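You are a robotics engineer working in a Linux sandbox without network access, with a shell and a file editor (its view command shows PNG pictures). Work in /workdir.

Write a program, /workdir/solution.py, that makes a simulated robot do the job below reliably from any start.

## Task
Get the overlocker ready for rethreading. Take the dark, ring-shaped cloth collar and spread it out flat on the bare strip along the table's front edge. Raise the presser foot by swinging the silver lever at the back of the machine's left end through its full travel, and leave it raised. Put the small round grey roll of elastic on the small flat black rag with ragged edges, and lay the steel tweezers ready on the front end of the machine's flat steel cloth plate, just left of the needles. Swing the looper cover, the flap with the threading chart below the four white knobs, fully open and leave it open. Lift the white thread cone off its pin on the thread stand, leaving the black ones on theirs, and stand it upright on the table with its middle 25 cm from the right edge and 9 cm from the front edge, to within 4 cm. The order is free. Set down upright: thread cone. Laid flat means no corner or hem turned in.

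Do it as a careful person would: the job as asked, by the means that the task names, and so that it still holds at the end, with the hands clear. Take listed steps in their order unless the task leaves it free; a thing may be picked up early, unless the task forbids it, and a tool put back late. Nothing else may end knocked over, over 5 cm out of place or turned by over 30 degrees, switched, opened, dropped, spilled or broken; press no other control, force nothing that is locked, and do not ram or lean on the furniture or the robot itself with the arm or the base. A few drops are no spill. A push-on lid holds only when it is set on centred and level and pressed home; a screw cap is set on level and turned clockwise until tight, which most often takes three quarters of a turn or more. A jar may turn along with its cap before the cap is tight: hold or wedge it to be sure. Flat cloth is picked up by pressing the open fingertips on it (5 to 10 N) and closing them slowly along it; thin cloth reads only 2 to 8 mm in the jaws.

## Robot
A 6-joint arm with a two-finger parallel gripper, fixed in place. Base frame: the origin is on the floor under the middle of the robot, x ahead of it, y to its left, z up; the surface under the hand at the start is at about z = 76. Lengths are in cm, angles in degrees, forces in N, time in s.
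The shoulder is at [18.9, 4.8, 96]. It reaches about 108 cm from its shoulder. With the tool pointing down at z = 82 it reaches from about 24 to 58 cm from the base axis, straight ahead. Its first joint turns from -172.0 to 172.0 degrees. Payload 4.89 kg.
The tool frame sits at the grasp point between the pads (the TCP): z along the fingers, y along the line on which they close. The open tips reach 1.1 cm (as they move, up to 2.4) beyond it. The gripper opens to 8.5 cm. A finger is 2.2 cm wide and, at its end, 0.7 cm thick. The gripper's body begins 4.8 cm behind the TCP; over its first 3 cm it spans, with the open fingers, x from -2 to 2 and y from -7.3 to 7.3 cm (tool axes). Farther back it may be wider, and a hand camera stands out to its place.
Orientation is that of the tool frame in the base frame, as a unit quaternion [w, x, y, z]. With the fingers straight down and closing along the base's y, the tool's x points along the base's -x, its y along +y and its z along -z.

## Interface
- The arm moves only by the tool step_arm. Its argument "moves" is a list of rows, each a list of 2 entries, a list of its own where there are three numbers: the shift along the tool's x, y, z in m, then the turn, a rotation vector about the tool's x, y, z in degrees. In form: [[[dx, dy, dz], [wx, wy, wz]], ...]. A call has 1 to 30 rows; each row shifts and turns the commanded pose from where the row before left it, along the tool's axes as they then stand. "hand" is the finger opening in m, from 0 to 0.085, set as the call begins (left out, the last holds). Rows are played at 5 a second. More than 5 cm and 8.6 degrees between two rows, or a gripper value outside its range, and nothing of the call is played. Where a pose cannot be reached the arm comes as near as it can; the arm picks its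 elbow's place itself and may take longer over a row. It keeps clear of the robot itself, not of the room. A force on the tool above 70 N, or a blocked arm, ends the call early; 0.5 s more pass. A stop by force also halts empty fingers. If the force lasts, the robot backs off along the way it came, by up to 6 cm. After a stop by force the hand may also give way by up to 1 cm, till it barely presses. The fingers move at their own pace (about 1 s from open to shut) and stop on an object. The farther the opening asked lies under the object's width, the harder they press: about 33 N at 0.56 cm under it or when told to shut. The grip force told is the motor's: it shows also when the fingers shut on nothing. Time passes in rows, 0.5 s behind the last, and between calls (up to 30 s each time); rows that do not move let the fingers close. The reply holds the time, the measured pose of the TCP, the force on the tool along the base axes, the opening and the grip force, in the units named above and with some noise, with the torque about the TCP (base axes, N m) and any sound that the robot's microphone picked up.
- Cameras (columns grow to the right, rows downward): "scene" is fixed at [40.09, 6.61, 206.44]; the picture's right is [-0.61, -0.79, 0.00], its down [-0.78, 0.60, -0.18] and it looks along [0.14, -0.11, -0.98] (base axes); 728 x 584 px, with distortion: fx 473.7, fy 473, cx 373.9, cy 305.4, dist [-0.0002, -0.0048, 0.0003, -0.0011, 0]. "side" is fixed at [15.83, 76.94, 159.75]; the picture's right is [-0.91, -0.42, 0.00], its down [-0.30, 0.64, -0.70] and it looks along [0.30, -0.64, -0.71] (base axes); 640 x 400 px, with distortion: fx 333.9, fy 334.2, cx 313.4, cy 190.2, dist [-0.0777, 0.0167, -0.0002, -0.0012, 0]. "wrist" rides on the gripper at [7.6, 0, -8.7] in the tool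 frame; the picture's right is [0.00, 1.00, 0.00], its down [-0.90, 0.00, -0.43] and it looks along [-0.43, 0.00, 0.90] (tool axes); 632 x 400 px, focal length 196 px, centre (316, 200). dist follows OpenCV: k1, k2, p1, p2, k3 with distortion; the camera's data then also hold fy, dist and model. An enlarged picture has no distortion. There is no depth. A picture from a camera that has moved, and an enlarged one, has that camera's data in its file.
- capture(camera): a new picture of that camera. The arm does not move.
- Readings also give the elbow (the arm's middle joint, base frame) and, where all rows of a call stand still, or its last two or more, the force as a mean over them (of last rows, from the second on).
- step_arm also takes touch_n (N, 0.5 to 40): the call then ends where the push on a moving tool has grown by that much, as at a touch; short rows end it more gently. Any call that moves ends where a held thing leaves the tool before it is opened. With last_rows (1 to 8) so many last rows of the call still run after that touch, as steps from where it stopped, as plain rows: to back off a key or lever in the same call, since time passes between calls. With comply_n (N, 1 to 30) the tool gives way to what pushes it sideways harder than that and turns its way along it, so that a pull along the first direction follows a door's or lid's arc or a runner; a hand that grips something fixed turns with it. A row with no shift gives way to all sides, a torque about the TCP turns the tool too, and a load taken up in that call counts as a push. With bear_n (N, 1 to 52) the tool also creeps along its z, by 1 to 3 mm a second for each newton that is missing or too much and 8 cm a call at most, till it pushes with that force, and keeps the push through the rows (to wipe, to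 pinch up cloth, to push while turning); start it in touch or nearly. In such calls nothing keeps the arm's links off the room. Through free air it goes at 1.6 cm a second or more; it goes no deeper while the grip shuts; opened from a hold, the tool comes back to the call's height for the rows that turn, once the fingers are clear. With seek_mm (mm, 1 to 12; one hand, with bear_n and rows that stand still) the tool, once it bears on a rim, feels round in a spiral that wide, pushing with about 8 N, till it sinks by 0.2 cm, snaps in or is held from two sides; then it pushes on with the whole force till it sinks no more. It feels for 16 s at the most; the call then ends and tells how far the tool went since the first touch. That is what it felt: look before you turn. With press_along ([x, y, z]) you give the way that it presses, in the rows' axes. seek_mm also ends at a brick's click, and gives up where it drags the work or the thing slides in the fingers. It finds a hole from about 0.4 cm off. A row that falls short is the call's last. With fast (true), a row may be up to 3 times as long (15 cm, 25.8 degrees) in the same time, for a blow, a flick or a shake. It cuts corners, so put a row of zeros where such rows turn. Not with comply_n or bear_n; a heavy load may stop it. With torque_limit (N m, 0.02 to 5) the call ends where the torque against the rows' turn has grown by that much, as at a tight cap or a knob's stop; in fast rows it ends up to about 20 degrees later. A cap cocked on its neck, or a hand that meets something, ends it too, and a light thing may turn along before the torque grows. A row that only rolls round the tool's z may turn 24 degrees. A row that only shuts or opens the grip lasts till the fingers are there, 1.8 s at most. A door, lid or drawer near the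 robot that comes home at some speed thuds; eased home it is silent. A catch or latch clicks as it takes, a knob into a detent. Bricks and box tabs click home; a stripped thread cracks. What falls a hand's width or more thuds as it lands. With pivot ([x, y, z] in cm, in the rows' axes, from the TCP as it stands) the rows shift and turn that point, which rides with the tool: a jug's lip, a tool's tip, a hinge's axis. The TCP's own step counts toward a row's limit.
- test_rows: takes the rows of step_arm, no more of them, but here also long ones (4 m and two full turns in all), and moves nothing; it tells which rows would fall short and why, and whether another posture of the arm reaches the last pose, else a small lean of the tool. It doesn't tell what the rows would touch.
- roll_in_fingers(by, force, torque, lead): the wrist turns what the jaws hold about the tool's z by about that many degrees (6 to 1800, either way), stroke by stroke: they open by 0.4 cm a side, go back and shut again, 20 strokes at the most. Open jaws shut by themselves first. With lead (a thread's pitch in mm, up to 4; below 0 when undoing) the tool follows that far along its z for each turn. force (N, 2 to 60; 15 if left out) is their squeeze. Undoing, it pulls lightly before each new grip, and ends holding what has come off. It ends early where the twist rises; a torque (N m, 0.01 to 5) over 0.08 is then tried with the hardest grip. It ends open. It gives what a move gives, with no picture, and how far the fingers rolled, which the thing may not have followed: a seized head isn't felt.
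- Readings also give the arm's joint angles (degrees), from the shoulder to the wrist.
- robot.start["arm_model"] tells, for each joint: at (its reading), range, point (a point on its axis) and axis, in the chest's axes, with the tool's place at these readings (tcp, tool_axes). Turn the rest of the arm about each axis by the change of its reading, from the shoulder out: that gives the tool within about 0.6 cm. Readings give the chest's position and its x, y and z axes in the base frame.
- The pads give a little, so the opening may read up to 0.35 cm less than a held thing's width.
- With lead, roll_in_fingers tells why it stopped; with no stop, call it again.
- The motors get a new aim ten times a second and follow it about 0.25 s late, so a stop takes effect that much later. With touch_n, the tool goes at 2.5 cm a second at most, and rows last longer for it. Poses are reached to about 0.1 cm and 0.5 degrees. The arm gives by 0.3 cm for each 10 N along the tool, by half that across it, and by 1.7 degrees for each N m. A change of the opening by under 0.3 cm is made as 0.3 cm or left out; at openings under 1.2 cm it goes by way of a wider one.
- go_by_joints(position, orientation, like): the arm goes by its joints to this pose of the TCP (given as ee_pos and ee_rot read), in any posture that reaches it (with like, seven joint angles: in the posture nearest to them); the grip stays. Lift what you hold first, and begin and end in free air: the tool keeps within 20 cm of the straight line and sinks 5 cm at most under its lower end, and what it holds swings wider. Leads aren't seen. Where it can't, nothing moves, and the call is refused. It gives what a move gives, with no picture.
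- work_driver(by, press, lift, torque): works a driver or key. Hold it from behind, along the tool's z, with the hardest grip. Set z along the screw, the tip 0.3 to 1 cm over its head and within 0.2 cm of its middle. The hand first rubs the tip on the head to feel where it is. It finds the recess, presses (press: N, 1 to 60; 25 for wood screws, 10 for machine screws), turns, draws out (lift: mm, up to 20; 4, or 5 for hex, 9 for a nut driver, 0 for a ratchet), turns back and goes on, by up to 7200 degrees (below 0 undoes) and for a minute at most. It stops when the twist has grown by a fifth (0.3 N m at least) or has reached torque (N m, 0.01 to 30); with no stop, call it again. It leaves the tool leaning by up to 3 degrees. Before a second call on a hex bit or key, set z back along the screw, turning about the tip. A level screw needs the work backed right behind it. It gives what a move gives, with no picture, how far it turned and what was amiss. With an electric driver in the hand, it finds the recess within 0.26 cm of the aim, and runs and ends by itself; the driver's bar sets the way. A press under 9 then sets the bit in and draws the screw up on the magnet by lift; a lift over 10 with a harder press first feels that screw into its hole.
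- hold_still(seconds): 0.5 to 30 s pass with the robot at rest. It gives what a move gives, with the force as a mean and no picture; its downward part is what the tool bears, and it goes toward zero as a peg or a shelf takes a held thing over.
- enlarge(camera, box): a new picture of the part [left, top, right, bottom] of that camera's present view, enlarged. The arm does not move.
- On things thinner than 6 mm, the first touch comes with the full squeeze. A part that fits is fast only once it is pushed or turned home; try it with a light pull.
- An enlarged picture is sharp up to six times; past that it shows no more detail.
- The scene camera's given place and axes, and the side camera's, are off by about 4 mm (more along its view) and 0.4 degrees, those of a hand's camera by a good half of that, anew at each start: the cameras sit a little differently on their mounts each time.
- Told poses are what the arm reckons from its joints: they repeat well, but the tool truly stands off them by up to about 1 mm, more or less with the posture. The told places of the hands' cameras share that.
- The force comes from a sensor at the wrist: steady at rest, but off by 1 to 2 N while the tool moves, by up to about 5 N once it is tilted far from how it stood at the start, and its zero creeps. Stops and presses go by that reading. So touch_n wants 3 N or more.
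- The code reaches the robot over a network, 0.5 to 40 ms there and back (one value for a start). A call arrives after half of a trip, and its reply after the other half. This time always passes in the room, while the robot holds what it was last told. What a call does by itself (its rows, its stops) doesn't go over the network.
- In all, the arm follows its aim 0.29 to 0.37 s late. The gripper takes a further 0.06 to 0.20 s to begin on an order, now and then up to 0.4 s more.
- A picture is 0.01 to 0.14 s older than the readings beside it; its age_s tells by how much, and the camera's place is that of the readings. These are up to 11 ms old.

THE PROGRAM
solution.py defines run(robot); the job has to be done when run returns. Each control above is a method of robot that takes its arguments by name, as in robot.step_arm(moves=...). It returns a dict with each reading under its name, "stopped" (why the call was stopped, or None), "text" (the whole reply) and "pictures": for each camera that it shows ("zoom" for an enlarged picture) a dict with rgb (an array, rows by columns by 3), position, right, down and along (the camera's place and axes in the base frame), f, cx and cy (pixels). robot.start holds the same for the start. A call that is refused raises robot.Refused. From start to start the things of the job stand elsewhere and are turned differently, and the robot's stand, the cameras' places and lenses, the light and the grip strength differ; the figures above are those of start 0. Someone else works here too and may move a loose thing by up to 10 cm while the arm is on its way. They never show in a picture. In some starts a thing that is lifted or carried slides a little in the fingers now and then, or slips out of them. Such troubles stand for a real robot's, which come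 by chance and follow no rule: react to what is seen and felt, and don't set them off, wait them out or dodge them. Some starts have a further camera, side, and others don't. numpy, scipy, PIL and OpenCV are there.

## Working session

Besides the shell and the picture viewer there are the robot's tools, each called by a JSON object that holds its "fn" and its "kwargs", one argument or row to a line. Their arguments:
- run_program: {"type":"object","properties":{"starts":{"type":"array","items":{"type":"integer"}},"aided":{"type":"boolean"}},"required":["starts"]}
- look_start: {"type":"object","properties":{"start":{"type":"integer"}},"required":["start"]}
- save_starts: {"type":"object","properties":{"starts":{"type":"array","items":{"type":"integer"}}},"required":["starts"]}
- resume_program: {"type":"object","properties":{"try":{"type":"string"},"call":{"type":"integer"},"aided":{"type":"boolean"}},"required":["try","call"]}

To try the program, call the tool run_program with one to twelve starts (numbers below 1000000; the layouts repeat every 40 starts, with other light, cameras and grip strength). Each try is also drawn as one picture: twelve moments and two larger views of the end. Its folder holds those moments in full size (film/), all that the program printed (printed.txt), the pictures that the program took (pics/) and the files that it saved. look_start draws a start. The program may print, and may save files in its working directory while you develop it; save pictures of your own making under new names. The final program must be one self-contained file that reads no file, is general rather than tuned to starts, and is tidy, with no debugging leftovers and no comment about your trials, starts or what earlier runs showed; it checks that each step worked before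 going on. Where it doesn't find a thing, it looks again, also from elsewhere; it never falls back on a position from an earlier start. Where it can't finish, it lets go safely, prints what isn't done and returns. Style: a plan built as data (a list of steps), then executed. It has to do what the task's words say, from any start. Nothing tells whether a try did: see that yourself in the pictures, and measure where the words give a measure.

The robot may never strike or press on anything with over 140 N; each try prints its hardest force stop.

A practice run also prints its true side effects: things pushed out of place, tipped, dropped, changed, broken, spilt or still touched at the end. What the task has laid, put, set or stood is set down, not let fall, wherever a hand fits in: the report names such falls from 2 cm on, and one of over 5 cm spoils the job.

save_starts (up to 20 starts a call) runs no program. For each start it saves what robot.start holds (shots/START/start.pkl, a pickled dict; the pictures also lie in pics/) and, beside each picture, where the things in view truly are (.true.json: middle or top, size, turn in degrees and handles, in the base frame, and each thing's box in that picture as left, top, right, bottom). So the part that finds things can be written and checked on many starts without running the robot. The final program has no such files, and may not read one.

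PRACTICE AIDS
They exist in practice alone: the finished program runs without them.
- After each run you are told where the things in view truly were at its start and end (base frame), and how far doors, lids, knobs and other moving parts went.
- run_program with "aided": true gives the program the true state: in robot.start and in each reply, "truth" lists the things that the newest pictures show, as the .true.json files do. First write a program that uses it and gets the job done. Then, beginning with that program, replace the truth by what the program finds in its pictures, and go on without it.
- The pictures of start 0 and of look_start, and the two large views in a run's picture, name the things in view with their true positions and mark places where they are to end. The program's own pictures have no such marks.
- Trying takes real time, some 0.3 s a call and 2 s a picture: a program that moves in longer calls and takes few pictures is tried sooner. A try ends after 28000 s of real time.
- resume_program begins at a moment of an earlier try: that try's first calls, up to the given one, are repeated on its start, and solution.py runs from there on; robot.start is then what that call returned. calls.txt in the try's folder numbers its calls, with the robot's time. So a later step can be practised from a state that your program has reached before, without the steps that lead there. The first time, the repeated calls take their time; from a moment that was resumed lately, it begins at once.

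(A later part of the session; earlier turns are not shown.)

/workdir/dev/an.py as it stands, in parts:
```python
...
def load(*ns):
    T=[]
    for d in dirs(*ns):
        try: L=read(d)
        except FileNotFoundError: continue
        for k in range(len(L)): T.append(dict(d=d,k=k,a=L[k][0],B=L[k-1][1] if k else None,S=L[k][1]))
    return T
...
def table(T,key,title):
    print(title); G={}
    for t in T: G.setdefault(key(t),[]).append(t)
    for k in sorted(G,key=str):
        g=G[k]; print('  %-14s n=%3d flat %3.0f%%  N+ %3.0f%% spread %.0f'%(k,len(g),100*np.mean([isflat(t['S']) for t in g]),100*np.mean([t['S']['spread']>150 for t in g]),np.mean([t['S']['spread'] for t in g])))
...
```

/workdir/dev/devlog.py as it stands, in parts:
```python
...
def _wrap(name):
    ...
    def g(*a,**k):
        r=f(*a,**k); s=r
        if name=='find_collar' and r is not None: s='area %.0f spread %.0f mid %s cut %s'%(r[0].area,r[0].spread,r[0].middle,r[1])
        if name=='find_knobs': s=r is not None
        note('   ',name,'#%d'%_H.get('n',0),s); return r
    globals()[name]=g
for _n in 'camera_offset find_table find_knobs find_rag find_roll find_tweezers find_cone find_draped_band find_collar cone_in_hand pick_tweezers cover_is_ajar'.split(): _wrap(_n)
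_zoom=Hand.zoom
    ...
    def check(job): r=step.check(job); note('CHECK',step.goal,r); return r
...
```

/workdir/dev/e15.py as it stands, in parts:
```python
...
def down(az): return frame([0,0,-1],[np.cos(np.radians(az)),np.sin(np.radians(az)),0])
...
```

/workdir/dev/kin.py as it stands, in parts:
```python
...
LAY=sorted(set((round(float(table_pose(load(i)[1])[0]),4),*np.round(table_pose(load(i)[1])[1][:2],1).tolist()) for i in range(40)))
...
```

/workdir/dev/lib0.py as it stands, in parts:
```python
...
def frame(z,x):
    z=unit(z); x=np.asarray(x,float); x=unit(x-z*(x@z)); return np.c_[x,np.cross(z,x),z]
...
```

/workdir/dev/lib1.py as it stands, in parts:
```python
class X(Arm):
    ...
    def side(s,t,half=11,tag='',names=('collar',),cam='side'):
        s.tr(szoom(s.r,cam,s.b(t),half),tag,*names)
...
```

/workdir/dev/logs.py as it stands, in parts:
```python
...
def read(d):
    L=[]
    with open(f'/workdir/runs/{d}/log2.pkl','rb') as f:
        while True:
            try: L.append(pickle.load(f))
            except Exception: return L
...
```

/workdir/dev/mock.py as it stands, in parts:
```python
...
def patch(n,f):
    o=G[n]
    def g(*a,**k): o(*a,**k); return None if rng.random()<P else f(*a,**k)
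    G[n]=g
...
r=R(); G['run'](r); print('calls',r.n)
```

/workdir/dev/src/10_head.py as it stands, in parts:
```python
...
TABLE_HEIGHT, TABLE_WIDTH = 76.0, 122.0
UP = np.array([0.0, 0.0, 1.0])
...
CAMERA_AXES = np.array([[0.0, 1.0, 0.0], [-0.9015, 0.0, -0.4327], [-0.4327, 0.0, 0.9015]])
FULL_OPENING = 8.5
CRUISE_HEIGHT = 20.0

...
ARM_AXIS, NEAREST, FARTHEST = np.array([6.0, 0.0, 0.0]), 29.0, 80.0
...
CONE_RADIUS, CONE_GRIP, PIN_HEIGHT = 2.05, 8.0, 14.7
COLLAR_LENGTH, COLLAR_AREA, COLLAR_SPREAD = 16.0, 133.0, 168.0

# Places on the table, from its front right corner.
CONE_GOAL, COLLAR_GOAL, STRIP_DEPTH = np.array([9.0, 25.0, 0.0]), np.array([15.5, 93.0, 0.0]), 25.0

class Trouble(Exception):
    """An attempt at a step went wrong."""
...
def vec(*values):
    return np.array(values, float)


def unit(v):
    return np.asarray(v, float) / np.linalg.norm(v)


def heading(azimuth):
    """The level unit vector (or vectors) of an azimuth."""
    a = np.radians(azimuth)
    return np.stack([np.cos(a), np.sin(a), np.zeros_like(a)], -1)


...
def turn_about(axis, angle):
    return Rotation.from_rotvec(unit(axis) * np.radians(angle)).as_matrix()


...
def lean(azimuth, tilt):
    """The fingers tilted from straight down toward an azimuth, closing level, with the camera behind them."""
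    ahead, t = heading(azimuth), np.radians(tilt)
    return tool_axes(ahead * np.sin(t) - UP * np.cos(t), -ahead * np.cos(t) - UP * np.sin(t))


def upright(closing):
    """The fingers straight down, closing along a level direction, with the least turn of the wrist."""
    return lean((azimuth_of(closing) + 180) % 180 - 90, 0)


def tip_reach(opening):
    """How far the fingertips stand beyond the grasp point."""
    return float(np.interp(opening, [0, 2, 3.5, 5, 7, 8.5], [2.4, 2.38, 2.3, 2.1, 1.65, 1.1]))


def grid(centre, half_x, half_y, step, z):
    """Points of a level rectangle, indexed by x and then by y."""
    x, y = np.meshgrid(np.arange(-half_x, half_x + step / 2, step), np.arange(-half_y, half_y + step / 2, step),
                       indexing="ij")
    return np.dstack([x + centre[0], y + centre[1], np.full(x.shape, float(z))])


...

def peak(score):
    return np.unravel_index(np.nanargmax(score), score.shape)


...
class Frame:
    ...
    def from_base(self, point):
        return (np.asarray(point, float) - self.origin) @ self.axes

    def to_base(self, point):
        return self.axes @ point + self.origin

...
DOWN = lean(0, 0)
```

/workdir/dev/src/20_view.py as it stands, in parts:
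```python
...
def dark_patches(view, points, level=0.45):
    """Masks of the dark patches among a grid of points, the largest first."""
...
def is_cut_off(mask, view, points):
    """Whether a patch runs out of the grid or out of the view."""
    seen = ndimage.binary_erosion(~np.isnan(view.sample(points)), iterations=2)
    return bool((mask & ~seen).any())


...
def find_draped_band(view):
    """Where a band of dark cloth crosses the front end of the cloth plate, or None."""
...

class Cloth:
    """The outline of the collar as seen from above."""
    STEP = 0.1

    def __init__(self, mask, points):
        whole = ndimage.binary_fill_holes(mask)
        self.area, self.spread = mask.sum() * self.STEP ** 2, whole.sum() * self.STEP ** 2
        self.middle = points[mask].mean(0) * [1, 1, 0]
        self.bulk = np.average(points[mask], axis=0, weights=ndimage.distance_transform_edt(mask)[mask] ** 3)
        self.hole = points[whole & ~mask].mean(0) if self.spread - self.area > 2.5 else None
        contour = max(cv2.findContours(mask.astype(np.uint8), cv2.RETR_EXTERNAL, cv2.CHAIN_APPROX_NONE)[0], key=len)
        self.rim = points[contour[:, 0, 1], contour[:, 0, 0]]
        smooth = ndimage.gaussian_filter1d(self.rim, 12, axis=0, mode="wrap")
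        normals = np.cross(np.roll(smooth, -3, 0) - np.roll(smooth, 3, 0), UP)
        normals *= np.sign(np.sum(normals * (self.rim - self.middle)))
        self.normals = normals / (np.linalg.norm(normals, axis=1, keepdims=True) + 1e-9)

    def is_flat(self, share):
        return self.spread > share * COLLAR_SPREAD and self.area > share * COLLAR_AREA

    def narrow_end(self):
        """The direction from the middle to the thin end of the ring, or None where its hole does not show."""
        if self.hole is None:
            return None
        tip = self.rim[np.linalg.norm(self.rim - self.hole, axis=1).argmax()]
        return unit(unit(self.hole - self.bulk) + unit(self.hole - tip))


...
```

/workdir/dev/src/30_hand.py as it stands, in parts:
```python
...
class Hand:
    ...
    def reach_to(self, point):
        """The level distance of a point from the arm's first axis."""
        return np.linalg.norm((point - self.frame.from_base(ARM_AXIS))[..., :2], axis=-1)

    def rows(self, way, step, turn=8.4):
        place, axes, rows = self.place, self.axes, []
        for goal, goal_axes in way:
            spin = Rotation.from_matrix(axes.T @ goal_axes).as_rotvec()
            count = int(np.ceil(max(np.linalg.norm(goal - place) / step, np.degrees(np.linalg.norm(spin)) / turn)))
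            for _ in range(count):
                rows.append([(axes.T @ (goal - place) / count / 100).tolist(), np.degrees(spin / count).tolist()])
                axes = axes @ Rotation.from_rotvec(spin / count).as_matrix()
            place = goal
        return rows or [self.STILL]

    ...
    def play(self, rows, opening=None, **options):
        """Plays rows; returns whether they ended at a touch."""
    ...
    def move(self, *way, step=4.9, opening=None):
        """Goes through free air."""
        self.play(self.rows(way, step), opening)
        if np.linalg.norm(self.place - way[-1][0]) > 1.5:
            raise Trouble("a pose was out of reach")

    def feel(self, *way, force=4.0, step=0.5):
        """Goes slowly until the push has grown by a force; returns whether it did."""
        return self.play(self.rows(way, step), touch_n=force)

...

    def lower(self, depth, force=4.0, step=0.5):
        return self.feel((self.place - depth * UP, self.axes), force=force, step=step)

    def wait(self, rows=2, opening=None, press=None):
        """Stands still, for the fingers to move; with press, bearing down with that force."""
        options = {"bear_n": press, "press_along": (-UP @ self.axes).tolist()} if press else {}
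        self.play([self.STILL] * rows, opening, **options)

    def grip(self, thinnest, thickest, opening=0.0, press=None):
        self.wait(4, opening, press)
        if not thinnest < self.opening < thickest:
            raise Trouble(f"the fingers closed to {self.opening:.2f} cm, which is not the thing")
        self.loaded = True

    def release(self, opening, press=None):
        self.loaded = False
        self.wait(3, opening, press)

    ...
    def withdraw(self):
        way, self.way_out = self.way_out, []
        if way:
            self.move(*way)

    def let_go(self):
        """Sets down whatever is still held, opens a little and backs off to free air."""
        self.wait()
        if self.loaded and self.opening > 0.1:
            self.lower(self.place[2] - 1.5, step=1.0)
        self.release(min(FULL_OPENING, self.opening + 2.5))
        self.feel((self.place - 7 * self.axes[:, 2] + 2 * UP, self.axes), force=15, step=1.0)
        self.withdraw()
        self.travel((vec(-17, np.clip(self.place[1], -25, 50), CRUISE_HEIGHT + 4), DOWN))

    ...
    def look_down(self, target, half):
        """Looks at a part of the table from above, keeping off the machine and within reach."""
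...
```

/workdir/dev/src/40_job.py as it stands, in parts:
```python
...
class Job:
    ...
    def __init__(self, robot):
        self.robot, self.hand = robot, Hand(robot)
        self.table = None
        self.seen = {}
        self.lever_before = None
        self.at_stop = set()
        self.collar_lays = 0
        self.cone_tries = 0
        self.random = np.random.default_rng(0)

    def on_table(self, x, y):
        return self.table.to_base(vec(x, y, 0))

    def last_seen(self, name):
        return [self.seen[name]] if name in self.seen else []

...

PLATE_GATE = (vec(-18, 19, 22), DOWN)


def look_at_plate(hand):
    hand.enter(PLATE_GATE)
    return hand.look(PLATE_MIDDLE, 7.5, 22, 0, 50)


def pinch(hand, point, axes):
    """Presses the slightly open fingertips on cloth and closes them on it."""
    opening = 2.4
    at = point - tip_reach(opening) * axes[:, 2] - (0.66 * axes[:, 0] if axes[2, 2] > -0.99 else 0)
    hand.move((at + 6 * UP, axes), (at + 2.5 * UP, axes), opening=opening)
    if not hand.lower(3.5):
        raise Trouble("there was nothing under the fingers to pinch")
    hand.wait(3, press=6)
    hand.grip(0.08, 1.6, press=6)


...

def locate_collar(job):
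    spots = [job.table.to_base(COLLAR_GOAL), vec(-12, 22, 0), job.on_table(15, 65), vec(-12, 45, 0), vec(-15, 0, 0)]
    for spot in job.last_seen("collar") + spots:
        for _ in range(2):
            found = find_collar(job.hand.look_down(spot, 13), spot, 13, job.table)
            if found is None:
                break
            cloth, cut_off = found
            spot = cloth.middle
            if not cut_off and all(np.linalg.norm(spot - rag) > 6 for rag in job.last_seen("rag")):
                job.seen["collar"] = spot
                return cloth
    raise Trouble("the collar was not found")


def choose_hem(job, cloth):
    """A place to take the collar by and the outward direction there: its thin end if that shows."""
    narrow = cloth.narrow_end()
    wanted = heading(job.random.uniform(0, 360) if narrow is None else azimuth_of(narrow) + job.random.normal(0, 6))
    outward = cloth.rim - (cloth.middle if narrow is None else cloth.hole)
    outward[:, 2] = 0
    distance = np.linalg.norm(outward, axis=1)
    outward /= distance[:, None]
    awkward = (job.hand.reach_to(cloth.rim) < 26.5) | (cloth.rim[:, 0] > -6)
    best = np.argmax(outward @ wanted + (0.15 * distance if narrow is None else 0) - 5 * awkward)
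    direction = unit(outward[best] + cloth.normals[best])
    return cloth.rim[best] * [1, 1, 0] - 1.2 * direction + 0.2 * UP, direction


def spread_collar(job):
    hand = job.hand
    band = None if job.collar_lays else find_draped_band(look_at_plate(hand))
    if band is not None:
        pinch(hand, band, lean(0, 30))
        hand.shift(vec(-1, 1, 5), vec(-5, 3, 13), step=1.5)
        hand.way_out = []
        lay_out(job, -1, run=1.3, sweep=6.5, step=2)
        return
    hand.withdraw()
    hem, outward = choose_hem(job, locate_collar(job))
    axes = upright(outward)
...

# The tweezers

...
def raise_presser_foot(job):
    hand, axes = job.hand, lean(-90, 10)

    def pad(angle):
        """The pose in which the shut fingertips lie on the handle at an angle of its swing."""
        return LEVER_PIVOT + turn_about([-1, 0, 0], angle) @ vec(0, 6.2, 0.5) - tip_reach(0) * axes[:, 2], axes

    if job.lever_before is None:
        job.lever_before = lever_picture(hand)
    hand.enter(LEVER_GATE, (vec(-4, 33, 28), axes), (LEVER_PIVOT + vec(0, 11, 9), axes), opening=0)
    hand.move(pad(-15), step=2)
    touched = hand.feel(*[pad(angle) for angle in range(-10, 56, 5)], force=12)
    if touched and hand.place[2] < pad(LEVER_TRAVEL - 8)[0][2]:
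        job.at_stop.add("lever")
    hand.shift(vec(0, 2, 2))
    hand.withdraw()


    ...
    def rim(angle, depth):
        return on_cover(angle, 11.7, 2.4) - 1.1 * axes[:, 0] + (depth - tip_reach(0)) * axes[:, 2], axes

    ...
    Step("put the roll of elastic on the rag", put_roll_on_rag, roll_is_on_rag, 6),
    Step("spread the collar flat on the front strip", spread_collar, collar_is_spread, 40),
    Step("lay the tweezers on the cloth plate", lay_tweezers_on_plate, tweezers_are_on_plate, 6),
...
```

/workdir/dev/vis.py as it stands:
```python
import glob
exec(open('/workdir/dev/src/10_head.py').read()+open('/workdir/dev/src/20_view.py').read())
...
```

View /workdir/dev/m.png

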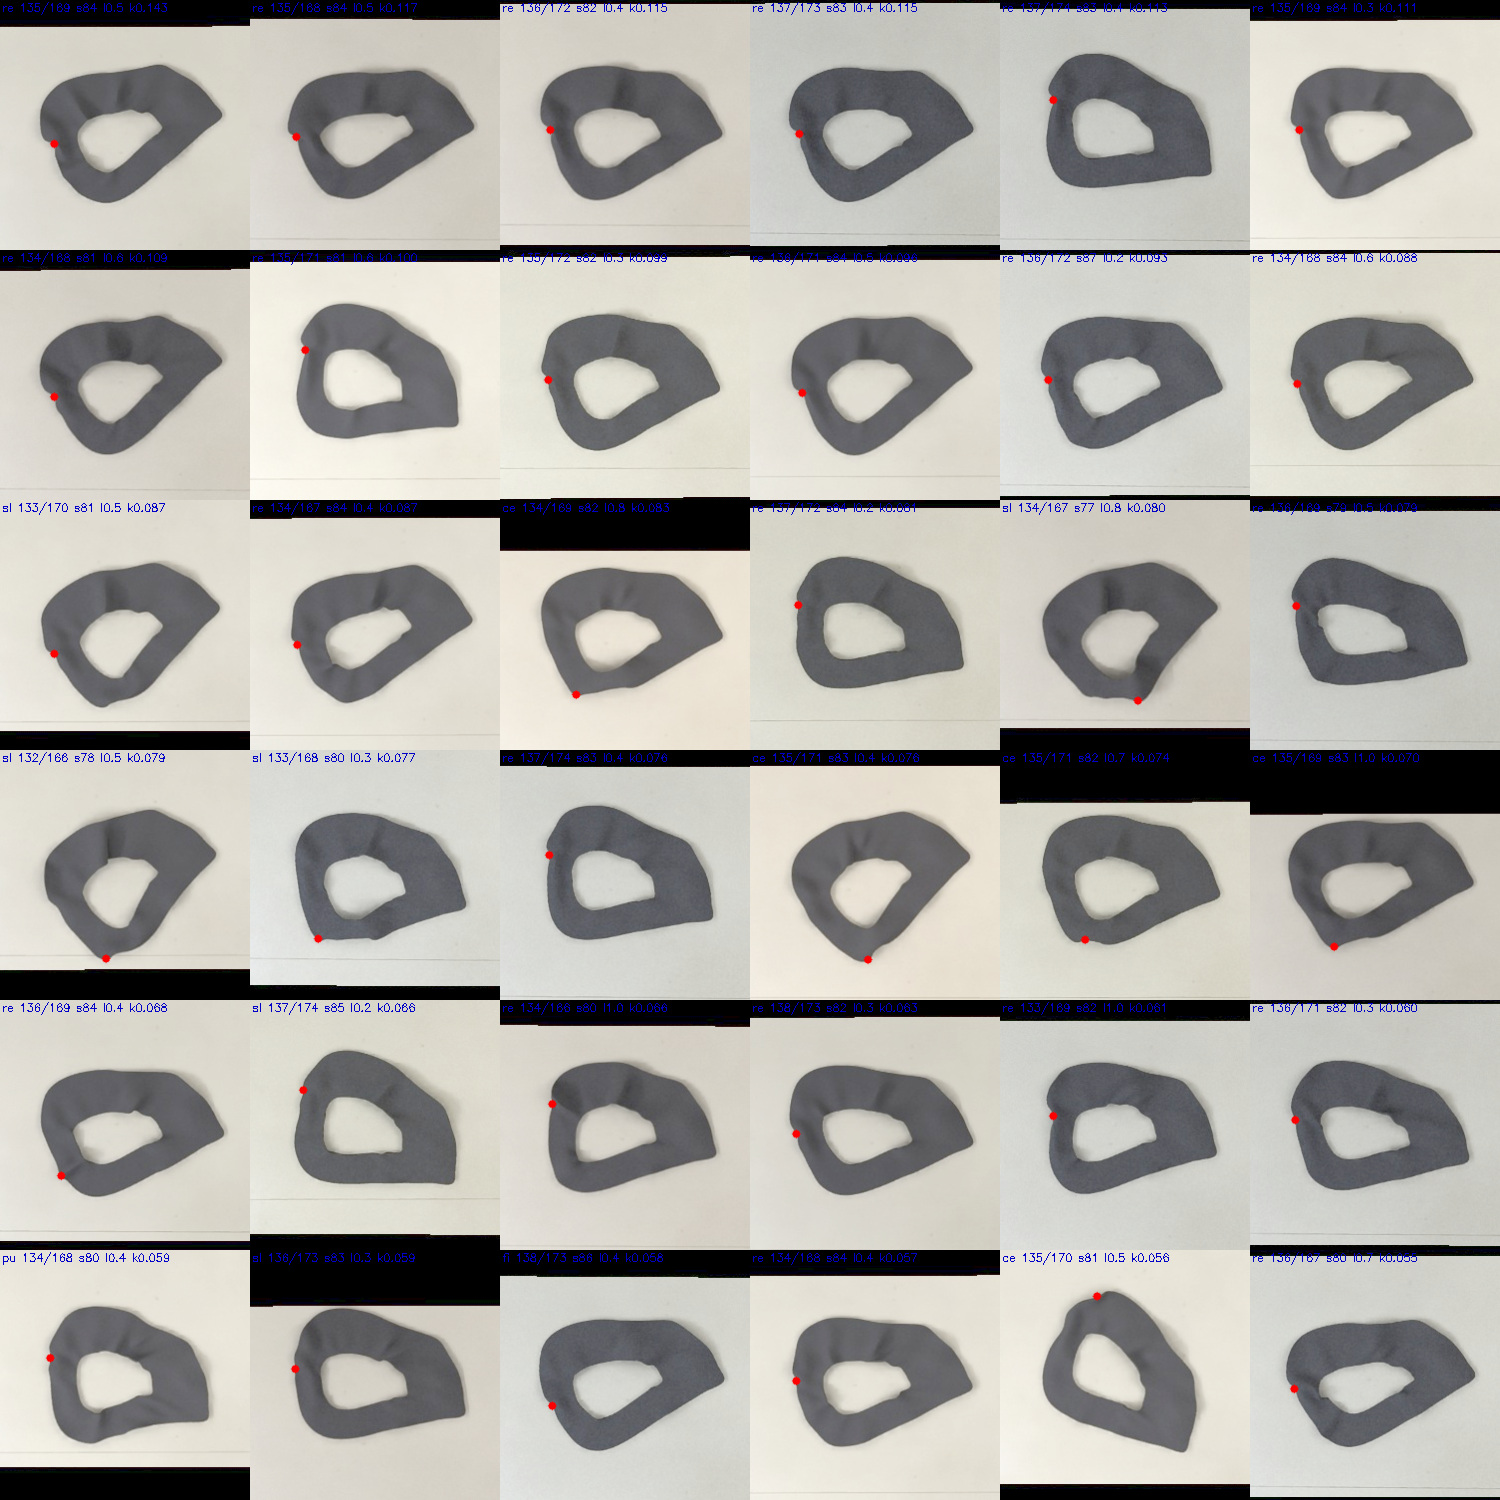

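```bash
cd /workdir/dev; cp -r src src_old1; python - <<'E'
import re
p='src/10_head.py'; s=open(p).read()
s=s.replace('''COLLAR_LENGTH, COLLAR_AREA, COLLAR_SPREAD = 16.0, 133.0, 168.0
''','''
# The flat collar: its area without and with the hole, and its outlines. The first point of the hem is its one sharp
# corner; x points to the narrow end of the ring and y to its bowed side.
COLLAR_AREA, COLLAR_SPREAD = 137.0, 173.0
COLLAR_HEM = np.array([[-10.0, -4.1], [-2.7, -4.8], [3.0, -5.8], [5.0, -5.2], [6.4, -3.2], [6.8, 1.7], [6.0, 5.2],
                       [4.5, 6.7], [1.5, 7.3], [-1.5, 6.6], [-7.9, 3.7], [-9.7, 0.0]])
COLLAR_HOLE = np.array([[-4.4, -1.6], [2.3, -2.8], [3.5, -2.0], [4.1, 0.8], [3.5, 2.3], [1.3, 2.7], [-3.3, 1.5],
                        [-4.4, 0.0]])
''')
s=s.replace('''CONE_GOAL, COLLAR_GOAL, STRIP_DEPTH = np.array([9.0, 25.0, 0.0]), np.array([15.5, 93.0, 0.0]), 25.0''',
'''CONE_GOAL, COLLAR_GOAL, STRIP_DEPTH = np.array([9.0, 25.0, 0.0]), np.array([13.5, 93.0, 0.0]), 27.0''')
s=s.replace('''def peak(score):''','''def smoothed(loop, width):
    return ndimage.gaussian_filter1d(loop, width, axis=0, mode="wrap")


def resampled(loop, step):
    """A closed line through some points, as points an even step apart."""
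    loop = np.vstack([loop, loop[:1]])
    run = np.append(0, np.cumsum(np.linalg.norm(np.diff(loop, axis=0), axis=1)))
    return np.column_stack([np.interp(np.arange(0, run[-1], step), run, values) for values in loop.T])


def outward_normals(loop, width):
    tangents = np.roll(smoothed(loop, width), -1, 0) - np.roll(smoothed(loop, width), 1, 0)
    normals = np.cross(tangents, UP) / (np.linalg.norm(tangents, axis=1, keepdims=True) + 1e-9)
    return normals * np.sign(np.sum(normals * (loop - loop.mean(0))))


def peak(score):''')
open(p,'w').write(s)

p='src/20_view.py'; s=open(p).read()
s=s[:s.index('class Cloth:')]+'''def fit_flat_collar(mask, points):
    """How well the collar's flat shape can be laid on a mask, and its origin and axes then, mirrored if face down."""
    def features(image):
        gx, gy = np.gradient(cv2.GaussianBlur(image, (0, 0), 1.2))
        return np.dstack([0.16 * image, gx, gy])

    step, border, half = 3 * Collar.STEP, 20, 40
    padded = np.pad(mask.astype(np.float32), 3 * border)
    seen = features(cv2.resize(padded, None, fx=1 / 3, fy=1 / 3, interpolation=cv2.INTER_AREA))
    fits = []
    for axes in (turn_about(UP, azimuth) * [1, face, 1] for face in (1, -1) for azimuth in range(0, 360, 6)):
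        outlines = [np.round(16 * (line @ axes[1::-1, :2].T / step + half)) for line in (COLLAR_HEM, COLLAR_HOLE)]
        shape = cv2.fillPoly(np.zeros((2 * half + 1,) * 2, np.uint8), [o.astype(np.int32) for o in outlines], 1, shift=4)
        score = cv2.matchTemplate(seen, features(shape.astype(np.float32)), cv2.TM_CCORR)
        origin = points[0, 0, :2] + (vec(*peak(score)) + half - border + 1 / 3) * step
        fits.append((float(score.max()), vec(*origin, 0), axes))
    return max(fits, key=lambda fit: fit[0])


class Collar:
    """The collar as seen from above, held against its flat shape."""
    STEP = 0.1

    def __init__(self, mask, points):
        whole = ndimage.binary_fill_holes(mask)
        self.area, self.spread = mask.sum() * self.STEP ** 2, whole.sum() * self.STEP ** 2
        self.middle = points[mask].mean(0) * [1, 1, 0]
        contour = max(cv2.findContours(whole.astype(np.uint8), cv2.RETR_EXTERNAL, cv2.CHAIN_APPROX_NONE)[0], key=len)
        self.rim = resampled(smoothed(points[contour[:, 0, 1], contour[:, 0, 0]] * [1, 1, 0], 2), self.STEP)
        self.normals = outward_normals(self.rim, 12)
        self.fit, self.origin, self.axes = fit_flat_collar(mask, points)
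        hem = smoothed(resampled(COLLAR_HEM, 0.4), 2) @ self.axes[:, :2].T + self.origin

        # The dent is where the rim falls shortest of the flat hem, the kink where it bends most sharply.
        bare = ndimage.map_coordinates(whole, (hem - points[0, 0])[:, :2].T / self.STEP, order=0) == 0
        gaps = np.linalg.norm(hem[:, None] - self.rim, axis=2).min(1) * bare
        worst = smoothed(gaps, 2).argmax()
        self.dent, self.flaw_normal = gaps[worst], outward_normals(hem, 3)[worst]
        offsets = self.rim - hem[worst]
        aside = np.linalg.norm(np.cross(offsets, self.flaw_normal), axis=1)
        self.flaw_place = self.rim[(np.linalg.norm(offsets, axis=1) + aside).argmin()]
        bends = np.linalg.norm(self.rim - 2 * smoothed(self.rim, 7) + smoothed(self.rim, 10), axis=1)
        bends *= np.linalg.norm(self.rim - hem[0], axis=1) > 3
        self.kink = bends.max()
        if self.dent < 0.8 and self.kink > 0.05:
            self.flaw_place, self.flaw_normal = self.rim[bends.argmax()], self.normals[bends.argmax()]

    def unevenness(self):
        """Under 1 for a collar that lies flat with no corner or hem turned in."""
        return max((1 - self.area / COLLAR_AREA) / 0.028, (1 - self.spread / COLLAR_SPREAD) / 0.03,
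                   self.dent / 0.75, self.kink / 0.052)

    def hem_toward(self, direction, origin, preference=0.0):
        """The point of the rim that lies in a direction from an origin, and the way out of the cloth there."""
        outward = self.rim - origin
        outward /= np.linalg.norm(outward, axis=1, keepdims=True) + 1e-9
        best = np.argmax(outward @ direction + preference)
        return self.rim[best], unit(outward[best] + self.normals[best])


def find_collar(view, centre, half, table):
    """The dark cloth of the collar's size nearest to a place, and whether it runs out of the view; or None.

    Where it touches the dark beyond the table's edge or a cloth behind the strip, a narrower area parts it from them.
    """
    points = grid(centre, half, 1.3 * half, Collar.STEP, 0.4)
    depth, along, _ = np.moveaxis(table.from_base(points), -1, 0)
    found = []
    for margin, back in ((1.5, np.inf), (3.5, STRIP_DEPTH - 1)):
        within = (depth > margin) & (depth < back) & (along < TABLE_WIDTH - margin)
        for mask in dark_patches(view, np.where(within[..., None], points, np.nan)):
            thick = ndimage.distance_transform_edt(mask).max() * Collar.STEP > 1
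            if thick and 25 < mask.sum() * Collar.STEP ** 2 < 1.15 * COLLAR_AREA:
                cut_off = is_cut_off(mask, view, points)
                distance = np.linalg.norm(points[mask].mean(0) - centre)
                found.append((distance + 15 * cut_off + 2 * margin, mask, cut_off))
    if not found:
        return None
    _, mask, cut_off = min(found, key=lambda patch: patch[0])
    return Collar(mask, points), cut_off
'''
open(p,'w').write(s)

p='src/30_hand.py'; s=open(p).read()
s=s.replace('''    def lower(self, depth, force=4.0, step=0.5):''','''    def lower(self, depth, force=4.0, step=0.3):''')
s=s.replace('''        self.feel((self.place - 7 * self.axes[:, 2] + 2 * UP, self.axes), force=15, step=1.0)
''','''        back = 2 * UP - 7 * self.axes[:, 2]
        back += max(0, NEAREST - self.reach_to(self.place - WRIST_LENGTH * self.axes[:, 2])) * self.outward(self.place)
        self.feel((self.place + back, self.axes), force=15, step=1.0)
''')
s=s.replace('''    def rows(self, way''','''    def outward(self, point):
        """The level direction from the arm's first axis to a point."""
        return unit((point - self.frame.from_base(ARM_AXIS)) * [1, 1, 0])

    def rows(self, way''')
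open(p,'w').write(s)
p='src/10_head.py'; s=open(p).read()
s=s.replace("FULL_OPENING = 8.5\n","FULL_OPENING, WRIST_LENGTH = 8.5, 24.0\n")
open(p,'w').write(s)

p='src/40_job.py'; s=open(p).read()
a=s.index('def pinch(hand'); b=s.index('# The tweezers')
s=s[:a]+'''def locate_collar(job):
    spots = [job.table.to_base(COLLAR_GOAL), vec(-12, 22, 0), job.on_table(15, 65), vec(-12, 45, 0), vec(-15, 0, 0)]
    for spot in job.last_seen("collar") + spots:
        for half in (13, 13, 16):
            found = find_collar(job.hand.look_down(spot, half), spot, half, job.table)
            if found is None:
                break
            collar, cut_off = found
            spot = collar.middle
            if not cut_off and all(np.linalg.norm(spot - rag) > 6 for rag in job.last_seen("rag")):
                job.seen["collar"] = spot
                return collar
    raise Trouble("the collar was not found")


def is_on_strip(job, points, margin):
    depth, along, _ = job.table.from_base(points).T
    return margin < depth.min() and depth.max() < STRIP_DEPTH - margin and along.max() < TABLE_WIDTH - margin


def pinch(hand, point, axes):
    """Presses the slightly open fingertips on cloth and closes them on it."""
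    opening = 2.4
    at = point - tip_reach(opening) * axes[:, 2] - (0.66 * axes[:, 0] if axes[2, 2] > -0.99 else 0)
    hand.move((at + 6 * UP, axes), (at + 2 * UP, axes), opening=opening)
    if not hand.lower(3):
        raise Trouble("there was nothing under the fingers to pinch")
    hand.wait(3, press=6)
    hand.grip(0.08, 1.6, press=6)


def lay_out(job, side, tilt):
    """Lowers the hanging collar on to the strip while drawing it along, so that it trails out flat.

    Fingers that are tilted toward the robot take up the slack of a bowed side that hangs there.
    """
    hand, along = job.hand, side * job.table.axes[:, 1]
    end = job.table.to_base(COLLAR_GOAL + [2, 0, 0]) + 6.5 * along + 1.2 * UP
    start = end - 28 * along + 15 * UP

    def pose(done):
        axes = lean(0, -tilt * min(1, 4 * (1 - done)))
        return start + (end - start) * done - tip_reach(0) * axes[:, 2], axes

    hand.move((pose(0)[0] + 3 * UP, pose(0)[1]), pose(0), step=4)
    hand.move(*[pose(done) for done in np.linspace(0, 1, 17)[1:]])
    hand.lower(2)
    hand.release(2.4, press=4)
    hand.shift(4 * UP)
    job.seen["collar"], job.spreads = job.table.to_base(COLLAR_GOAL), []


def lay_out_again(job, collar):
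    """Lifts the collar by its narrow end, or by any far point of its hem where that end is not in order."""
    hand, random = job.hand, job.random
    awkward = 5.0 * ((hand.reach_to(collar.rim) < NEAREST - 2) | (collar.rim[:, 0] > -6))
    hem, outward = collar.hem_toward(collar.axes @ heading(random.normal(8, 3)), collar.origin, -awkward)
    flawed = collar.dent > 1.5 and np.linalg.norm(hem - collar.flaw_place) < 2.5
    by_narrow_end = collar.fit > 45 and random.random() < (0.3 if flawed else 0.95)
    if not by_narrow_end:
        farness = 0.15 * np.linalg.norm(collar.rim - collar.middle, axis=1)
        hem, outward = collar.hem_toward(heading(random.uniform(0, 360)), collar.middle, farness - awkward)
    axes = upright(outward)
    pinch(hand, hem - random.uniform(1.1, 1.5) * outward + 0.2 * UP, axes)
    hand.shift(19 * UP + max(0, NEAREST - hand.reach_to(hem)) * hand.outward(hem), step=3)
    bowed_side_near = collar.axes[:, 1] @ axes[:, 0] > 0
    lay_out(job, np.sign(outward @ axes[:, 1]), 30 if by_narrow_end and bowed_side_near else 0)


def stroke(hand, start, shift):
    """Rests the shut fingertips lightly on cloth and draws it over the table."""
    nearest = min(hand.reach_to(start), hand.reach_to(start + shift))
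    tilt = np.degrees(np.arcsin(np.clip((NEAREST - nearest) / WRIST_LENGTH, 0, 0.5)))
    axes = turn_about(np.cross(UP, hand.outward(start)), tilt) @ upright(shift)
    at = start - tip_reach(0) * axes[:, 2]
    hand.move((at + 6 * UP, axes), (at + 1.8 * UP, axes), opening=0)
    if not hand.lower(2.8):
        raise Trouble("there was nothing under the fingers to stroke")
    hand.play(hand.rows([(hand.place + shift, axes)], 1.2), **hand.bearing(3))
    hand.shift(4 * UP)


def smooth_out(job, collar):
    """Draws the worst part of the hem outward; where the strip has no room for that, draws the collar back."""
    shift = (min(collar.dent, 5) + job.random.uniform(1.5, 3)) * collar.flaw_normal
    if is_on_strip(job, collar.rim + shift, 2):
        stroke(job.hand, collar.flaw_place - 1.2 * collar.flaw_normal, shift)
        return
    shift = job.table.axes @ ((COLLAR_GOAL - job.table.from_base(collar.middle)) * [1, 0.3, 0])
    if np.linalg.norm(shift) < 3:
        shift = shift - 3 * collar.flaw_normal
    hem, outward = collar.hem_toward(unit(shift), collar.middle)
    stroke(job.hand, hem - 1.3 * outward, shift)


def spread_collar(job):
    """One move toward a flat collar: off the plate, then strokes while they gain ground, else a new lay."""
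    hand, collar = job.hand, job.collar
    job.collar, job.collar_moves = None, job.collar_moves + 1
    if "collar" not in job.seen:
        band = find_draped_band(look_at_plate(hand))
        if band is not None:
            pinch(hand, band, lean(0, 30))
            hand.shift(vec(-1, 1, 5), vec(-5, 3, 13), step=1.5)
            hand.way_out = []
            lay_out(job, -1, FIRST_TILT)
            return
        hand.withdraw()
    collar = collar or locate_collar(job)
    job.spreads.append(collar.spread)
    gaining = len(job.spreads) < 3 or (len(job.spreads) < 12 and collar.spread > job.spreads[-3] + 2)
    near_goal = np.linalg.norm(collar.middle - job.table.to_base(COLLAR_GOAL)) < 13
    if collar.fit > 45 and near_goal and gaining:
        smooth_out(job, collar)
    else:
        lay_out_again(job, collar)


def collar_is_spread(job):
    """Whether it lies flat on the strip. Slight ripples are borne the more, the longer they have withstood."""
    collar = locate_collar(job)
    allowed = np.interp(job.collar_moves, [15, 100], [1.0, 1.7]) + (0.4 if "collar" in job.settled else 0)
    if is_on_strip(job, collar.rim, 2.3) and collar.unevenness() < allowed:
        job.settled.add("collar")
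        return True
    job.collar = collar
    return False


'''+s[b:]
s=s.replace("PLATE_GATE = (vec(-18, 19, 22), DOWN)\n","PLATE_GATE = (vec(-18, 19, 22), DOWN)\nFIRST_TILT = 20\n")
s=s.replace("job.at_stop","job.settled").replace("self.at_stop = set()","self.settled = set()")
s=s.replace("        self.collar_lays = 0\n","        self.collar, self.collar_moves, self.spreads = None, 0, []\n")
s=s.replace("collar_is_spread, 40)","collar_is_spread, 160)")
open(p,'w').write(s)
p='src/30_hand.py'; s=open(p).read()
s=s.replace('''    def wait(self, rows=2, opening=None, press=None):
        """Stands still, for the fingers to move; with press, bearing down with that force."""
        options = {"bear_n": press, "press_along": (-UP @ self.axes).tolist()} if press else {}
        self.play([self.STILL] * rows, opening, **options)
''','''    def bearing(self, press):
        """The options of a call that bears straight down with a force."""
        return {"bear_n": press, "press_along": (-UP @ self.axes).tolist()} if press else {}

    def wait(self, rows=2, opening=None, press=None):
        """Stands still, for the fingers to move; with press, bearing down with that force."""
        self.play([self.STILL] * rows, opening, **self.bearing(press))
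''')
open(p,'w').write(s)
E
cat mock.py; sed -n 1,30p vis.py; cat kin.py
```

```text
import sys,os,pickle,traceback,numpy as np,cv2
from scipy.spatial.transform import Rotation as Rot
os.chdir('/tmp'); 
G={}; exec(''.join(open(f'/workdir/dev/src/{f}').read() for f in sorted(os.listdir('/workdir/dev/src'))+['../'+x for x in sys.argv[3:]]),G)
class Refused(Exception): pass
class R:
    Refused=Refused
    def __init__(s):
        s.start=pickle.load(open('/workdir/shots/0/start.pkl','rb')); s.p=np.array(s.start['ee_pos']); w,x,y,z=s.start['ee_rot']; s.R=Rot.from_quat([x,y,z,w]); s.op=8.5; s.n=0
    def step_arm(s,moves,hand=None,touch_n=None,bear_n=None,press_along=None,fast=False):
        assert 1<=len(moves)<=30; s.n+=1
        for d,w in moves:
            assert np.linalg.norm(d)<=(0.15 if fast else 0.05) and np.linalg.norm(w)<=8.6,(d,w); s.p=s.p+s.R.apply(d)*100; s.R=s.R*Rot.from_rotvec(np.radians(w))
        st=None; fr=[f.name for f in traceback.extract_stack()]; line=[f.line for f in traceback.extract_stack() if f.filename=='<string>']
        if hand is not None:
            assert 0<=hand<=0.085; s.op=hand*100
            if 'grip' in fr: s.op=3.9 if 'put_roll_on_rag' in fr or 'grip_cone' in fr else 3.4 if 'open_cover' in fr else 0.4
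        if touch_n and ('lower' in fr or 'raise_presser_foot' in fr or 'open_cover' in fr): st='as was asked'
        x,y,z,w=s.R.as_quat(); return dict(ee_pos=s.p.tolist(),ee_rot=[w,x,y,z],opening=s.op,force=[0,0,0],moment=[0,0,0],stopped=st,clock=0,text='',grasp_force=0)
    def test_rows(s,moves): assert len(moves)<=30; return dict(text='every row is in reach')
    def capture(s,camera): return dict(pictures=s.start['pictures'])
    def enlarge(s,camera,box):
        assert 0<=box[0]<box[2]<=632 and 0<=box[1]<box[3]<=400,box
        k=632/(box[2]-box[0]); A=s.R.apply(G['CAMERA_AXES'])
        return dict(pictures=dict(zoom=dict(rgb=np.random.randint(150,200,(400,632,3),np.uint8),position=s.p+s.R.apply(G['CAMERA_PLACE']),right=A[0],down=A[1],along=A[2],f=196*k,cx=(316-box[0])*k,cy=(200-box[1])*k)))
v=G['vec']; rng=np.random.default_rng(int(sys.argv[1]) if len(sys.argv)>1 else 0); P=float(sys.argv[2]) if len(sys.argv)>2 else 0
def patch(n,f):
    o=G[n]
    def g(*a,**k): o(*a,**k); return None if rng.random()<P else f(*a,**k)
    G[n]=g
def knobs(view):
    d=np.array([[0,y,17.65] for y in (-4.8,-1.6,1.6,4.8)])+[41.7,45.3,0]-view.eye; return [G['unit'](x) for x in d]
patch('find_knobs',knobs); patch('find_rag',lambda *a:v(-3.5,-22.6,0)); patch('find_roll',lambda vw,c,h,floor=0:v(-3.5,-22.6,.2) if floor else v(-15,0,0))
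patch('find_tweezers',lambda vw,c,h,floor=0,az=0:(G['PLATE_MIDDLE'] if floor else v(-20,0,0),G['heading'](rng.uniform(0,360))))
patch('find_draped_band',lambda vw:v(-1.3,18.4,6.6)); patch('find_cone',lambda vs,c,h,z:v(14.5,-32.7,16) if len(vs)>1 else c+v(rng.uniform(0,3),0,0))
def collar(vw,c,h,t):
    pts=G['grid'](t.to_base(G['COLLAR_GOAL']),13,13,.1,.4); m=np.zeros(pts.shape[:2],np.uint8); cv2.ellipse(m,(130,130),(int(rng.uniform(60,95)),65),0,0,360,1,-1)
    if rng.random()<.7: cv2.ellipse(m,(140,130),(40,25),0,0,360,0,-1)
    return G['Cloth'](m>0,pts),False
patch('find_collar',collar)
pr=print
def show(*a):
    pr(*a); e=sys.exc_info()[1]
    if e is not None and not isinstance(e,G['Trouble']): traceback.print_exc()
G['print']=show
r=R(); G['run'](r); print('calls',r.n)
import glob
exec(open('/workdir/dev/src/10_head.py').read()+open('/workdir/dev/src/20_view.py').read())
def mframe(M,t): return Frame(M@np.array([63.72,-24.7,76.])+t,np.degrees(np.arctan2(M[1,0],M[0,0])))
import numpy as np
from scipy.spatial.transform import Rotation as Rot
from common import *
from lib0 import frame, unit, DOWN
# UR5e in base frame; joints (j1,j2,j3,j4,j5,j6) degrees as in the readings (third entry dropped)
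def rot(a,t):
    a=np.asarray(a,float); K=np.array([[0,-a[2],a[1]],[a[2],0,-a[0]],[-a[1],a[0],0]]); return np.eye(3)+np.sin(t)*K+(1-np.cos(t))*K@K
LIM=np.array([[-170,170],[-95,112],[2,164],[-66,273],[-170,170],[-175,175]],float)
def fk(q):
    q=np.radians(q); o=np.array([6,0,96.]); f=np.array([np.cos(q[0]),np.sin(q[0]),0]); l=np.array([-f[1],f[0],0]); up=np.array([0,0,1.])
    d=lambda a: f*np.sin(a)+up*np.cos(a)
    sh=o+13.8*l; e0=sh+42.5*d(q[1]); e=e0-13.1*l; w1=e+39.2*d(q[1]+q[2]); w2=w1+12.7*l
    a=q[1]+q[2]-q[3]+np.pi/2; ax=d(a); wc=w2+10*ax
    z=l*np.cos(q[4])+d(a+np.pi/2)*np.sin(q[4])
    return dict(o=o,sh=sh,e0=e0,e=e,w1=w1,w2=w2,wc=wc,z=z,ax=ax,l=l,tcp=wc+24.2*z)
def ik(p,R,wrist=1):
    z=R[:,2]; wc=np.asarray(p,float)-24.2*z-[6,0,96]
    r=np.hypot(wc[0],wc[1])
    if r<13.5: return None
    q1=np.arctan2(wc[1],wc[0])-np.arcsin(13.4/r); f=np.array([np.cos(q1),np.sin(q1),0]); l=np.array([-f[1],f[0],0])
    q5=wrist*np.arccos(np.clip(z@l,-1,1)); ax=wrist*np.cross(z,l); 
    n=np.linalg.norm(ax)
    if n<1e-6: return None
    ax/=n
    w=wc-10*ax; u,v=w@f,w[2]; D=np.hypot(u,v)
    c=(D*D-42.5**2-39.2**2)/(2*42.5*39.2)
    if abs(c)>1: return None
    q3=np.arccos(c); q2=np.arctan2(u,v)-np.arctan2(39.2*np.sin(q3),42.5+39.2*c)
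    a=np.arctan2(ax@f,ax[2]); q4=q2+q3-a+np.pi/2
    q4=(np.degrees(q4)+76.5)%360-76.5
    x0=-ax; q6=np.arctan2(np.cross(x0,R[:,0])@z,x0@R[:,0])
    return np.array([np.degrees(q1),np.degrees(q2),np.degrees(q3),q4,np.degrees(q5),np.degrees(q6)])
def seg(a,b,r,n=None):
    n=n or int(np.linalg.norm(b-a)/2)+2
    return np.c_[np.linspace(a,b,n),np.full(n,r)]
def arm_spheres(q):
    k=fk(q); l=k['l']
    return dict(upper=seg(k['sh'],k['e0'],5.6),elbow=seg(k['e0']+2*l,k['e'],6.2),fore=seg(k['e'],k['w1'],4.4),
      w1=seg(k['w1']-2*l,k['w2'],4.6),w2=seg(k['w2']-2.5*k['ax'],k['wc'],4.6),w3=seg(k['wc']-2.5*k['z'],k['wc']+9*k['z'],4.6))
def hand_spheres(p,R,op=8.5):
    S=[]
    for z in (-13,-11): S.append([0,0,z,4.0])
    for y in (-2,0,2): S+= [[0,y,-8.5,3.0]]
    h=op/2
    for s in (-1,1):
        S+=[[0,s*(2.9+h*.55),-7,2.0],[0,s*(2.5+h*.65),-5,2.0],[0,s*(h+1.5),-3,1.5]]
    for y in (-3,0,3): S+=[[8.0,y,-10,1.9]]
    S+=[[5,0,-11.5,1.8]]
    S=np.array(S,float); S[:,:3]=S[:,:3]@R.T+p
    return S
BOX=dict(table=[22,120,-70,52,70,76],body=[68.7,82.5,-40,-14,76,99.3],head=[68.7,82.5,-14,-7.8,87.5,99.3],nub=[68,70,-9.5,-7.5,88,90.5],
  plate=[61.5,86,-14.5,0,76,82.5],knobs=[64,69,-31,-18.4,92.2,95.2],guide=[66,69,-34,-13,96.5,99],cover=[66.3,69,-30.6,-15.6,78,89.5],
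  orange=[89,106,-24,-3,76,85],wheel=[71,79,-43.5,-40,83,91],lampbase=[74,80,-38,-30,99,101.5],lever=[82,84,-9,-1.8,94.3,95.7],foot=[65,80,-12.8,-10.5,82,84.5])
CAP=dict(lamp=([68.2,-15,108.6],[62.8,-10.5,108.6],2.4),neck=([69.2,-16,108.5],[75,-24,107],0.8),neck2=([75,-24,107],[77,-31,101],0.8),screw=([75.8,-11,99],[75.8,-11,102],0.8),
  rod=([72,-48.4,115],[84,-43.8,115],0.5),block=([84.6,-41.5,116],[84.6,-41.5,117],2),rod2=([85,-40,115],[91,-27,115],0.5),
  cone=([78.2,-57.4,94],[78.2,-57.4,103],2.3),pin=([78.2,-57.4,94],[78.2,-57.4,106.8],0.3),
  cone2=([93,-56,94],[93,-56,104],2.3),pole=([98,-48,76],[98,-48,140],1.2))
CYL=dict(dish=(78.2,-57.4,6.3,90.5,92.3),dish2=(93,-56,6.3,90.5,92.3))
def clear(S,skip=()):
    P,r=S[:,:3],S[:,3]; best=(99,None)
    for n,b in BOX.items():
        if n in skip: continue
        d=np.linalg.norm(np.maximum(0,np.maximum(np.array(b[0::2])-P,P-np.array(b[1::2]))),axis=1)-r; best=min(best,(d.min(),n))
    for n,(a,b,rr) in CAP.items():
        if n in skip: continue
        a=np.array(a,float);b=np.array(b,float); t=np.clip((P-a)@(b-a)/((b-a)@(b-a)),0,1)
        d=np.linalg.norm(P-a-t[:,None]*(b-a),axis=1)-r-rr; best=min(best,(d.min(),n))
    for n,(x,y,rr,z0,z1) in CYL.items():
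        if n in skip: continue
        d=np.hypot(np.maximum(0,np.hypot(P[:,0]-x,P[:,1]-y)-rr),np.maximum(0,np.maximum(z0-P[:,2],P[:,2]-z1)))-r; best=min(best,(d.min(),n))
    return best
LAY=sorted(set((round(float(table_pose(load(i)[1])[0]),4),*np.round(table_pose(load(i)[1])[1][:2],1).tolist()) for i in range(40)))
def check(lay,p,R,op=8.5,skip=(),wrist=1):
    a,tx,ty=lay; M=Rz(a); t=np.array([tx,ty,0]); q=ik(M@np.asarray(p,float)+t,M@R,wrist)
    if q is None: return None,(-99,'reach'),None
    lim=np.min(np.minimum(q-LIM[:,0],LIM[:,1]-q))
    best=(99,'')
    for n,S in arm_spheres(q).items():
        S=S.copy(); S[:,:3]=(S[:,:3]-t)@M; d,o=clear(S,[s for s in skip if s!='table']); best=min(best,(round(float(d),1),n+'-'+o))
    d,o=clear(hand_spheres(np.asarray(p,float),R,op),skip)
    return q,best,(round(float(d),1),o)
def report(p,R,op=8.5,skip=(),verbose=False):
    out=[check(l,p,R,op,skip) for l in LAY]
    if verbose:
        for l,o in zip(LAY,out): print('   ',l,None if o[0] is None else np.round(o[0]),o[1])
    ok=[o for o in out if o[0] is not None]
    if not ok: return 'unreachable'
    Q=np.array([o[0] for o in ok])
    return 'miss %d arm %s hand %s j3 %.0f..%.0f j4 %.0f..%.0f j5 %.0f..%.0f j6 %.0f..%.0f'%(len(out)-len(ok),min(o[1] for o in ok),ok[0][2],Q[:,2].min(),Q[:,2].max(),Q[:,3].min(),Q[:,3].max(),Q[:,4].min(),Q[:,4].max(),Q[:,5].min(),Q[:,5].max())
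def lean(az,tilt,xs=-1):
    """fingers point toward azimuth az, tilted from vertical; closing axis level; xs=-1: camera under/behind, +1: above/ahead"""
    a,t=np.radians(az),np.radians(tilt); h=np.array([np.cos(a),np.sin(a),0]); 
    return frame(h*np.sin(t)+np.array([0,0,-np.cos(t)]),xs*(h*np.cos(t)+np.array([0,0,np.sin(t)])))
if __name__=='__main__':
    print(ik([31.81,-30.96,117.28],DOWN)); print(ik([50,-24,92],frame([1,0,-1],[-1,0,0])), '[-63.5, 4.8, 0.0, 143.2, 172.0, 50.9, -55.0]')
    print(fk(ik([50,-24,92],frame([1,0,-1],[-1,0,0])))['tcp']); print(LAY)
    print('collar')
    for az,t in [(0,0),(-45,15),(-45,25),(-45,35),(0,20),(0,30),(-90,20),(-90,30),(-20,25)]:
        print(az,t,report([66.5,-4,84.5],lean(az,t),3,('plate',)),'|',report([66.5,-4,94],lean(az,t),0,('plate',))[:40])
    print('tweezers')
    for az,t in [(0,0),(-45,25),(0,20),(0,30),(0,40),(-90,20),(-90,30),(-20,25)]:
        print(az,t,report([65,-6,85],lean(az,t),3,('plate',)),'|',report([65,-6,90],lean(az,t),0,('plate',))[:40])
    print('lever')
    for az,t in [(0,0),(-45,15),(-45,25),(-45,35),(0,20),(0,30),(-90,20),(-90,30),(-20,25)]:
        print(az,t,report([83,-3,99],lean(az,t),0,('lever',)),'|',report([83,-4,93],lean(az,t),0,('lever',))[:70])
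    print('cover')
    for az,t in [(0,30),(0,45),(0,60),(0,75),(0,90)]:
      for xs in (-1,1):
        print(az,t,xs,report([64,-27,90],lean(az,t,xs),0,('cover',)),'|',report([55,-27,82],lean(az,t,xs),0,('cover',))[:70])
    print('cone')
    for az,t in [(0,0),(-30,30),(-30,45),(-30,60),(-30,75),(-30,90),(-45,60),(-45,75),(-45,90),(0,60),(0,90)]:
        print(az,t,report([78.2,-57.4,101],lean(az,t),6,('cone','pin')),'|',report([78.2,-57.4,117],lean(az,t),5,('cone','pin'))[:70],'|',report([31,-45,85],lean(az,t),5)[:100])
```

```bash
cd /workdir/dev; python - <<'E'
s=open('mock.py').read()
s=s.replace("return G['Cloth'](m>0,pts),False","""if rng.random()<.2:
        m[:]=0; A=G['turn_about'](G['UP'],rng.uniform(0,360))[:2,:2]; cv2.fillPoly(m,[np.round((p@A.T*10.15+130)[:,::-1]).astype(np.int32) for p in (G['smoothed'](G['resampled'](G['COLLAR_HEM'],.2),3),G['COLLAR_HOLE'])],1)
    return G['Collar'](m>0,pts),False""")
s=s.replace("s.R=s.R*Rot.from_rotvec(np.radians(w))\n","s.R=s.R*Rot.from_rotvec(np.radians(w)); TR.append((s.p.copy(),s.R.as_matrix(),s.op,[f.name for f in traceback.extract_stack() if f.filename=='<string>']))\n")
s=s.replace("class Refused","TR=[]\nclass Refused",1)
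s+="\npickle.dump(TR,open('/tmp/traj.pkl','wb'))\n"
open('mock.py','w').write(s)
s=open('devlog.py').read()
s=s.replace("s='area %.0f spread %.0f mid %s cut %s'%(r[0].area,r[0].spread,r[0].middle,r[1])","c=r[0]; s='area %.1f spread %.1f fit %.0f dent %.2f kink %.3f U %.2f mid %s cut %s'%(c.area,c.spread,c.fit,c.dent,c.kink,c.unevenness(),c.middle,r[1])")
s=s.replace("pick_tweezers cover_is_ajar","pick_tweezers cover_is_ajar smooth_out lay_out_again")
open('devlog.py','w').write(s)
E
time python mock.py 0 0 2>&1 | tail -20
cat > k5.py <<'E'
from kin import *
import pickle,collections
TR=pickle.load(open('/tmp/traj.pkl','rb'))
W=collections.defaultdict(lambda:(99,))
for p,R,op,st in TR:
    st=[f for f in st if f not in ('run','carry_out','<genexpr>','attempt','<listcomp>','play','move','travel','<module>')]
    if st[0] not in ('raise_presser_foot','presser_foot_is_raised','open_cover','cover_is_open','lay_tweezers_on_plate','tweezers_are_on_plate','spread_collar','stand_cone_on_table','survey'): continue
    if p[0]<48: continue
    for l in LAY:
        q,b,h=check(l,p,R,op,('cone','pin'))
        if q is not None and b[0]<W[st[0],b[1]][0]: W[st[0],b[1]]=(b[0],l,np.round(p-[63.72,-24.7,76],1),st[1:3])
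for k,v in sorted(W.items()):
    if v[0]<3.5: print(k,v)
E
time python k5.py
```

```text
Not done: raise the presser foot; open the looper cover
calls 226
('raise_presser_foot', 'fore-lamp') (1.7, (0.0, 5.0, 15.0), array([18.7, 19.5, 16.6]), ['feel'])
('raise_presser_foot', 'w1-lamp') (0.6, (0.0, 0.0, -10.0), array([18.7, 19.5, 16.6]), ['feel'])
('spread_collar', 'w3-lamp') (1.9, (0.0, 0.0, -20.0), array([-1.6, 17.3, 20. ]), ['look_at_plate', 'look'])
('tweezers_are_on_plate', 'w3-lamp') (1.9, (0.0, 0.0, -20.0), array([-1.6, 17.3, 20. ]), ['look_at_plate', 'look'])
real	0m9.710s
user	0m9.405s
sys	0m0.481s

real	0m40.393s
user	0m40.259s
sys	0m0.201s
```

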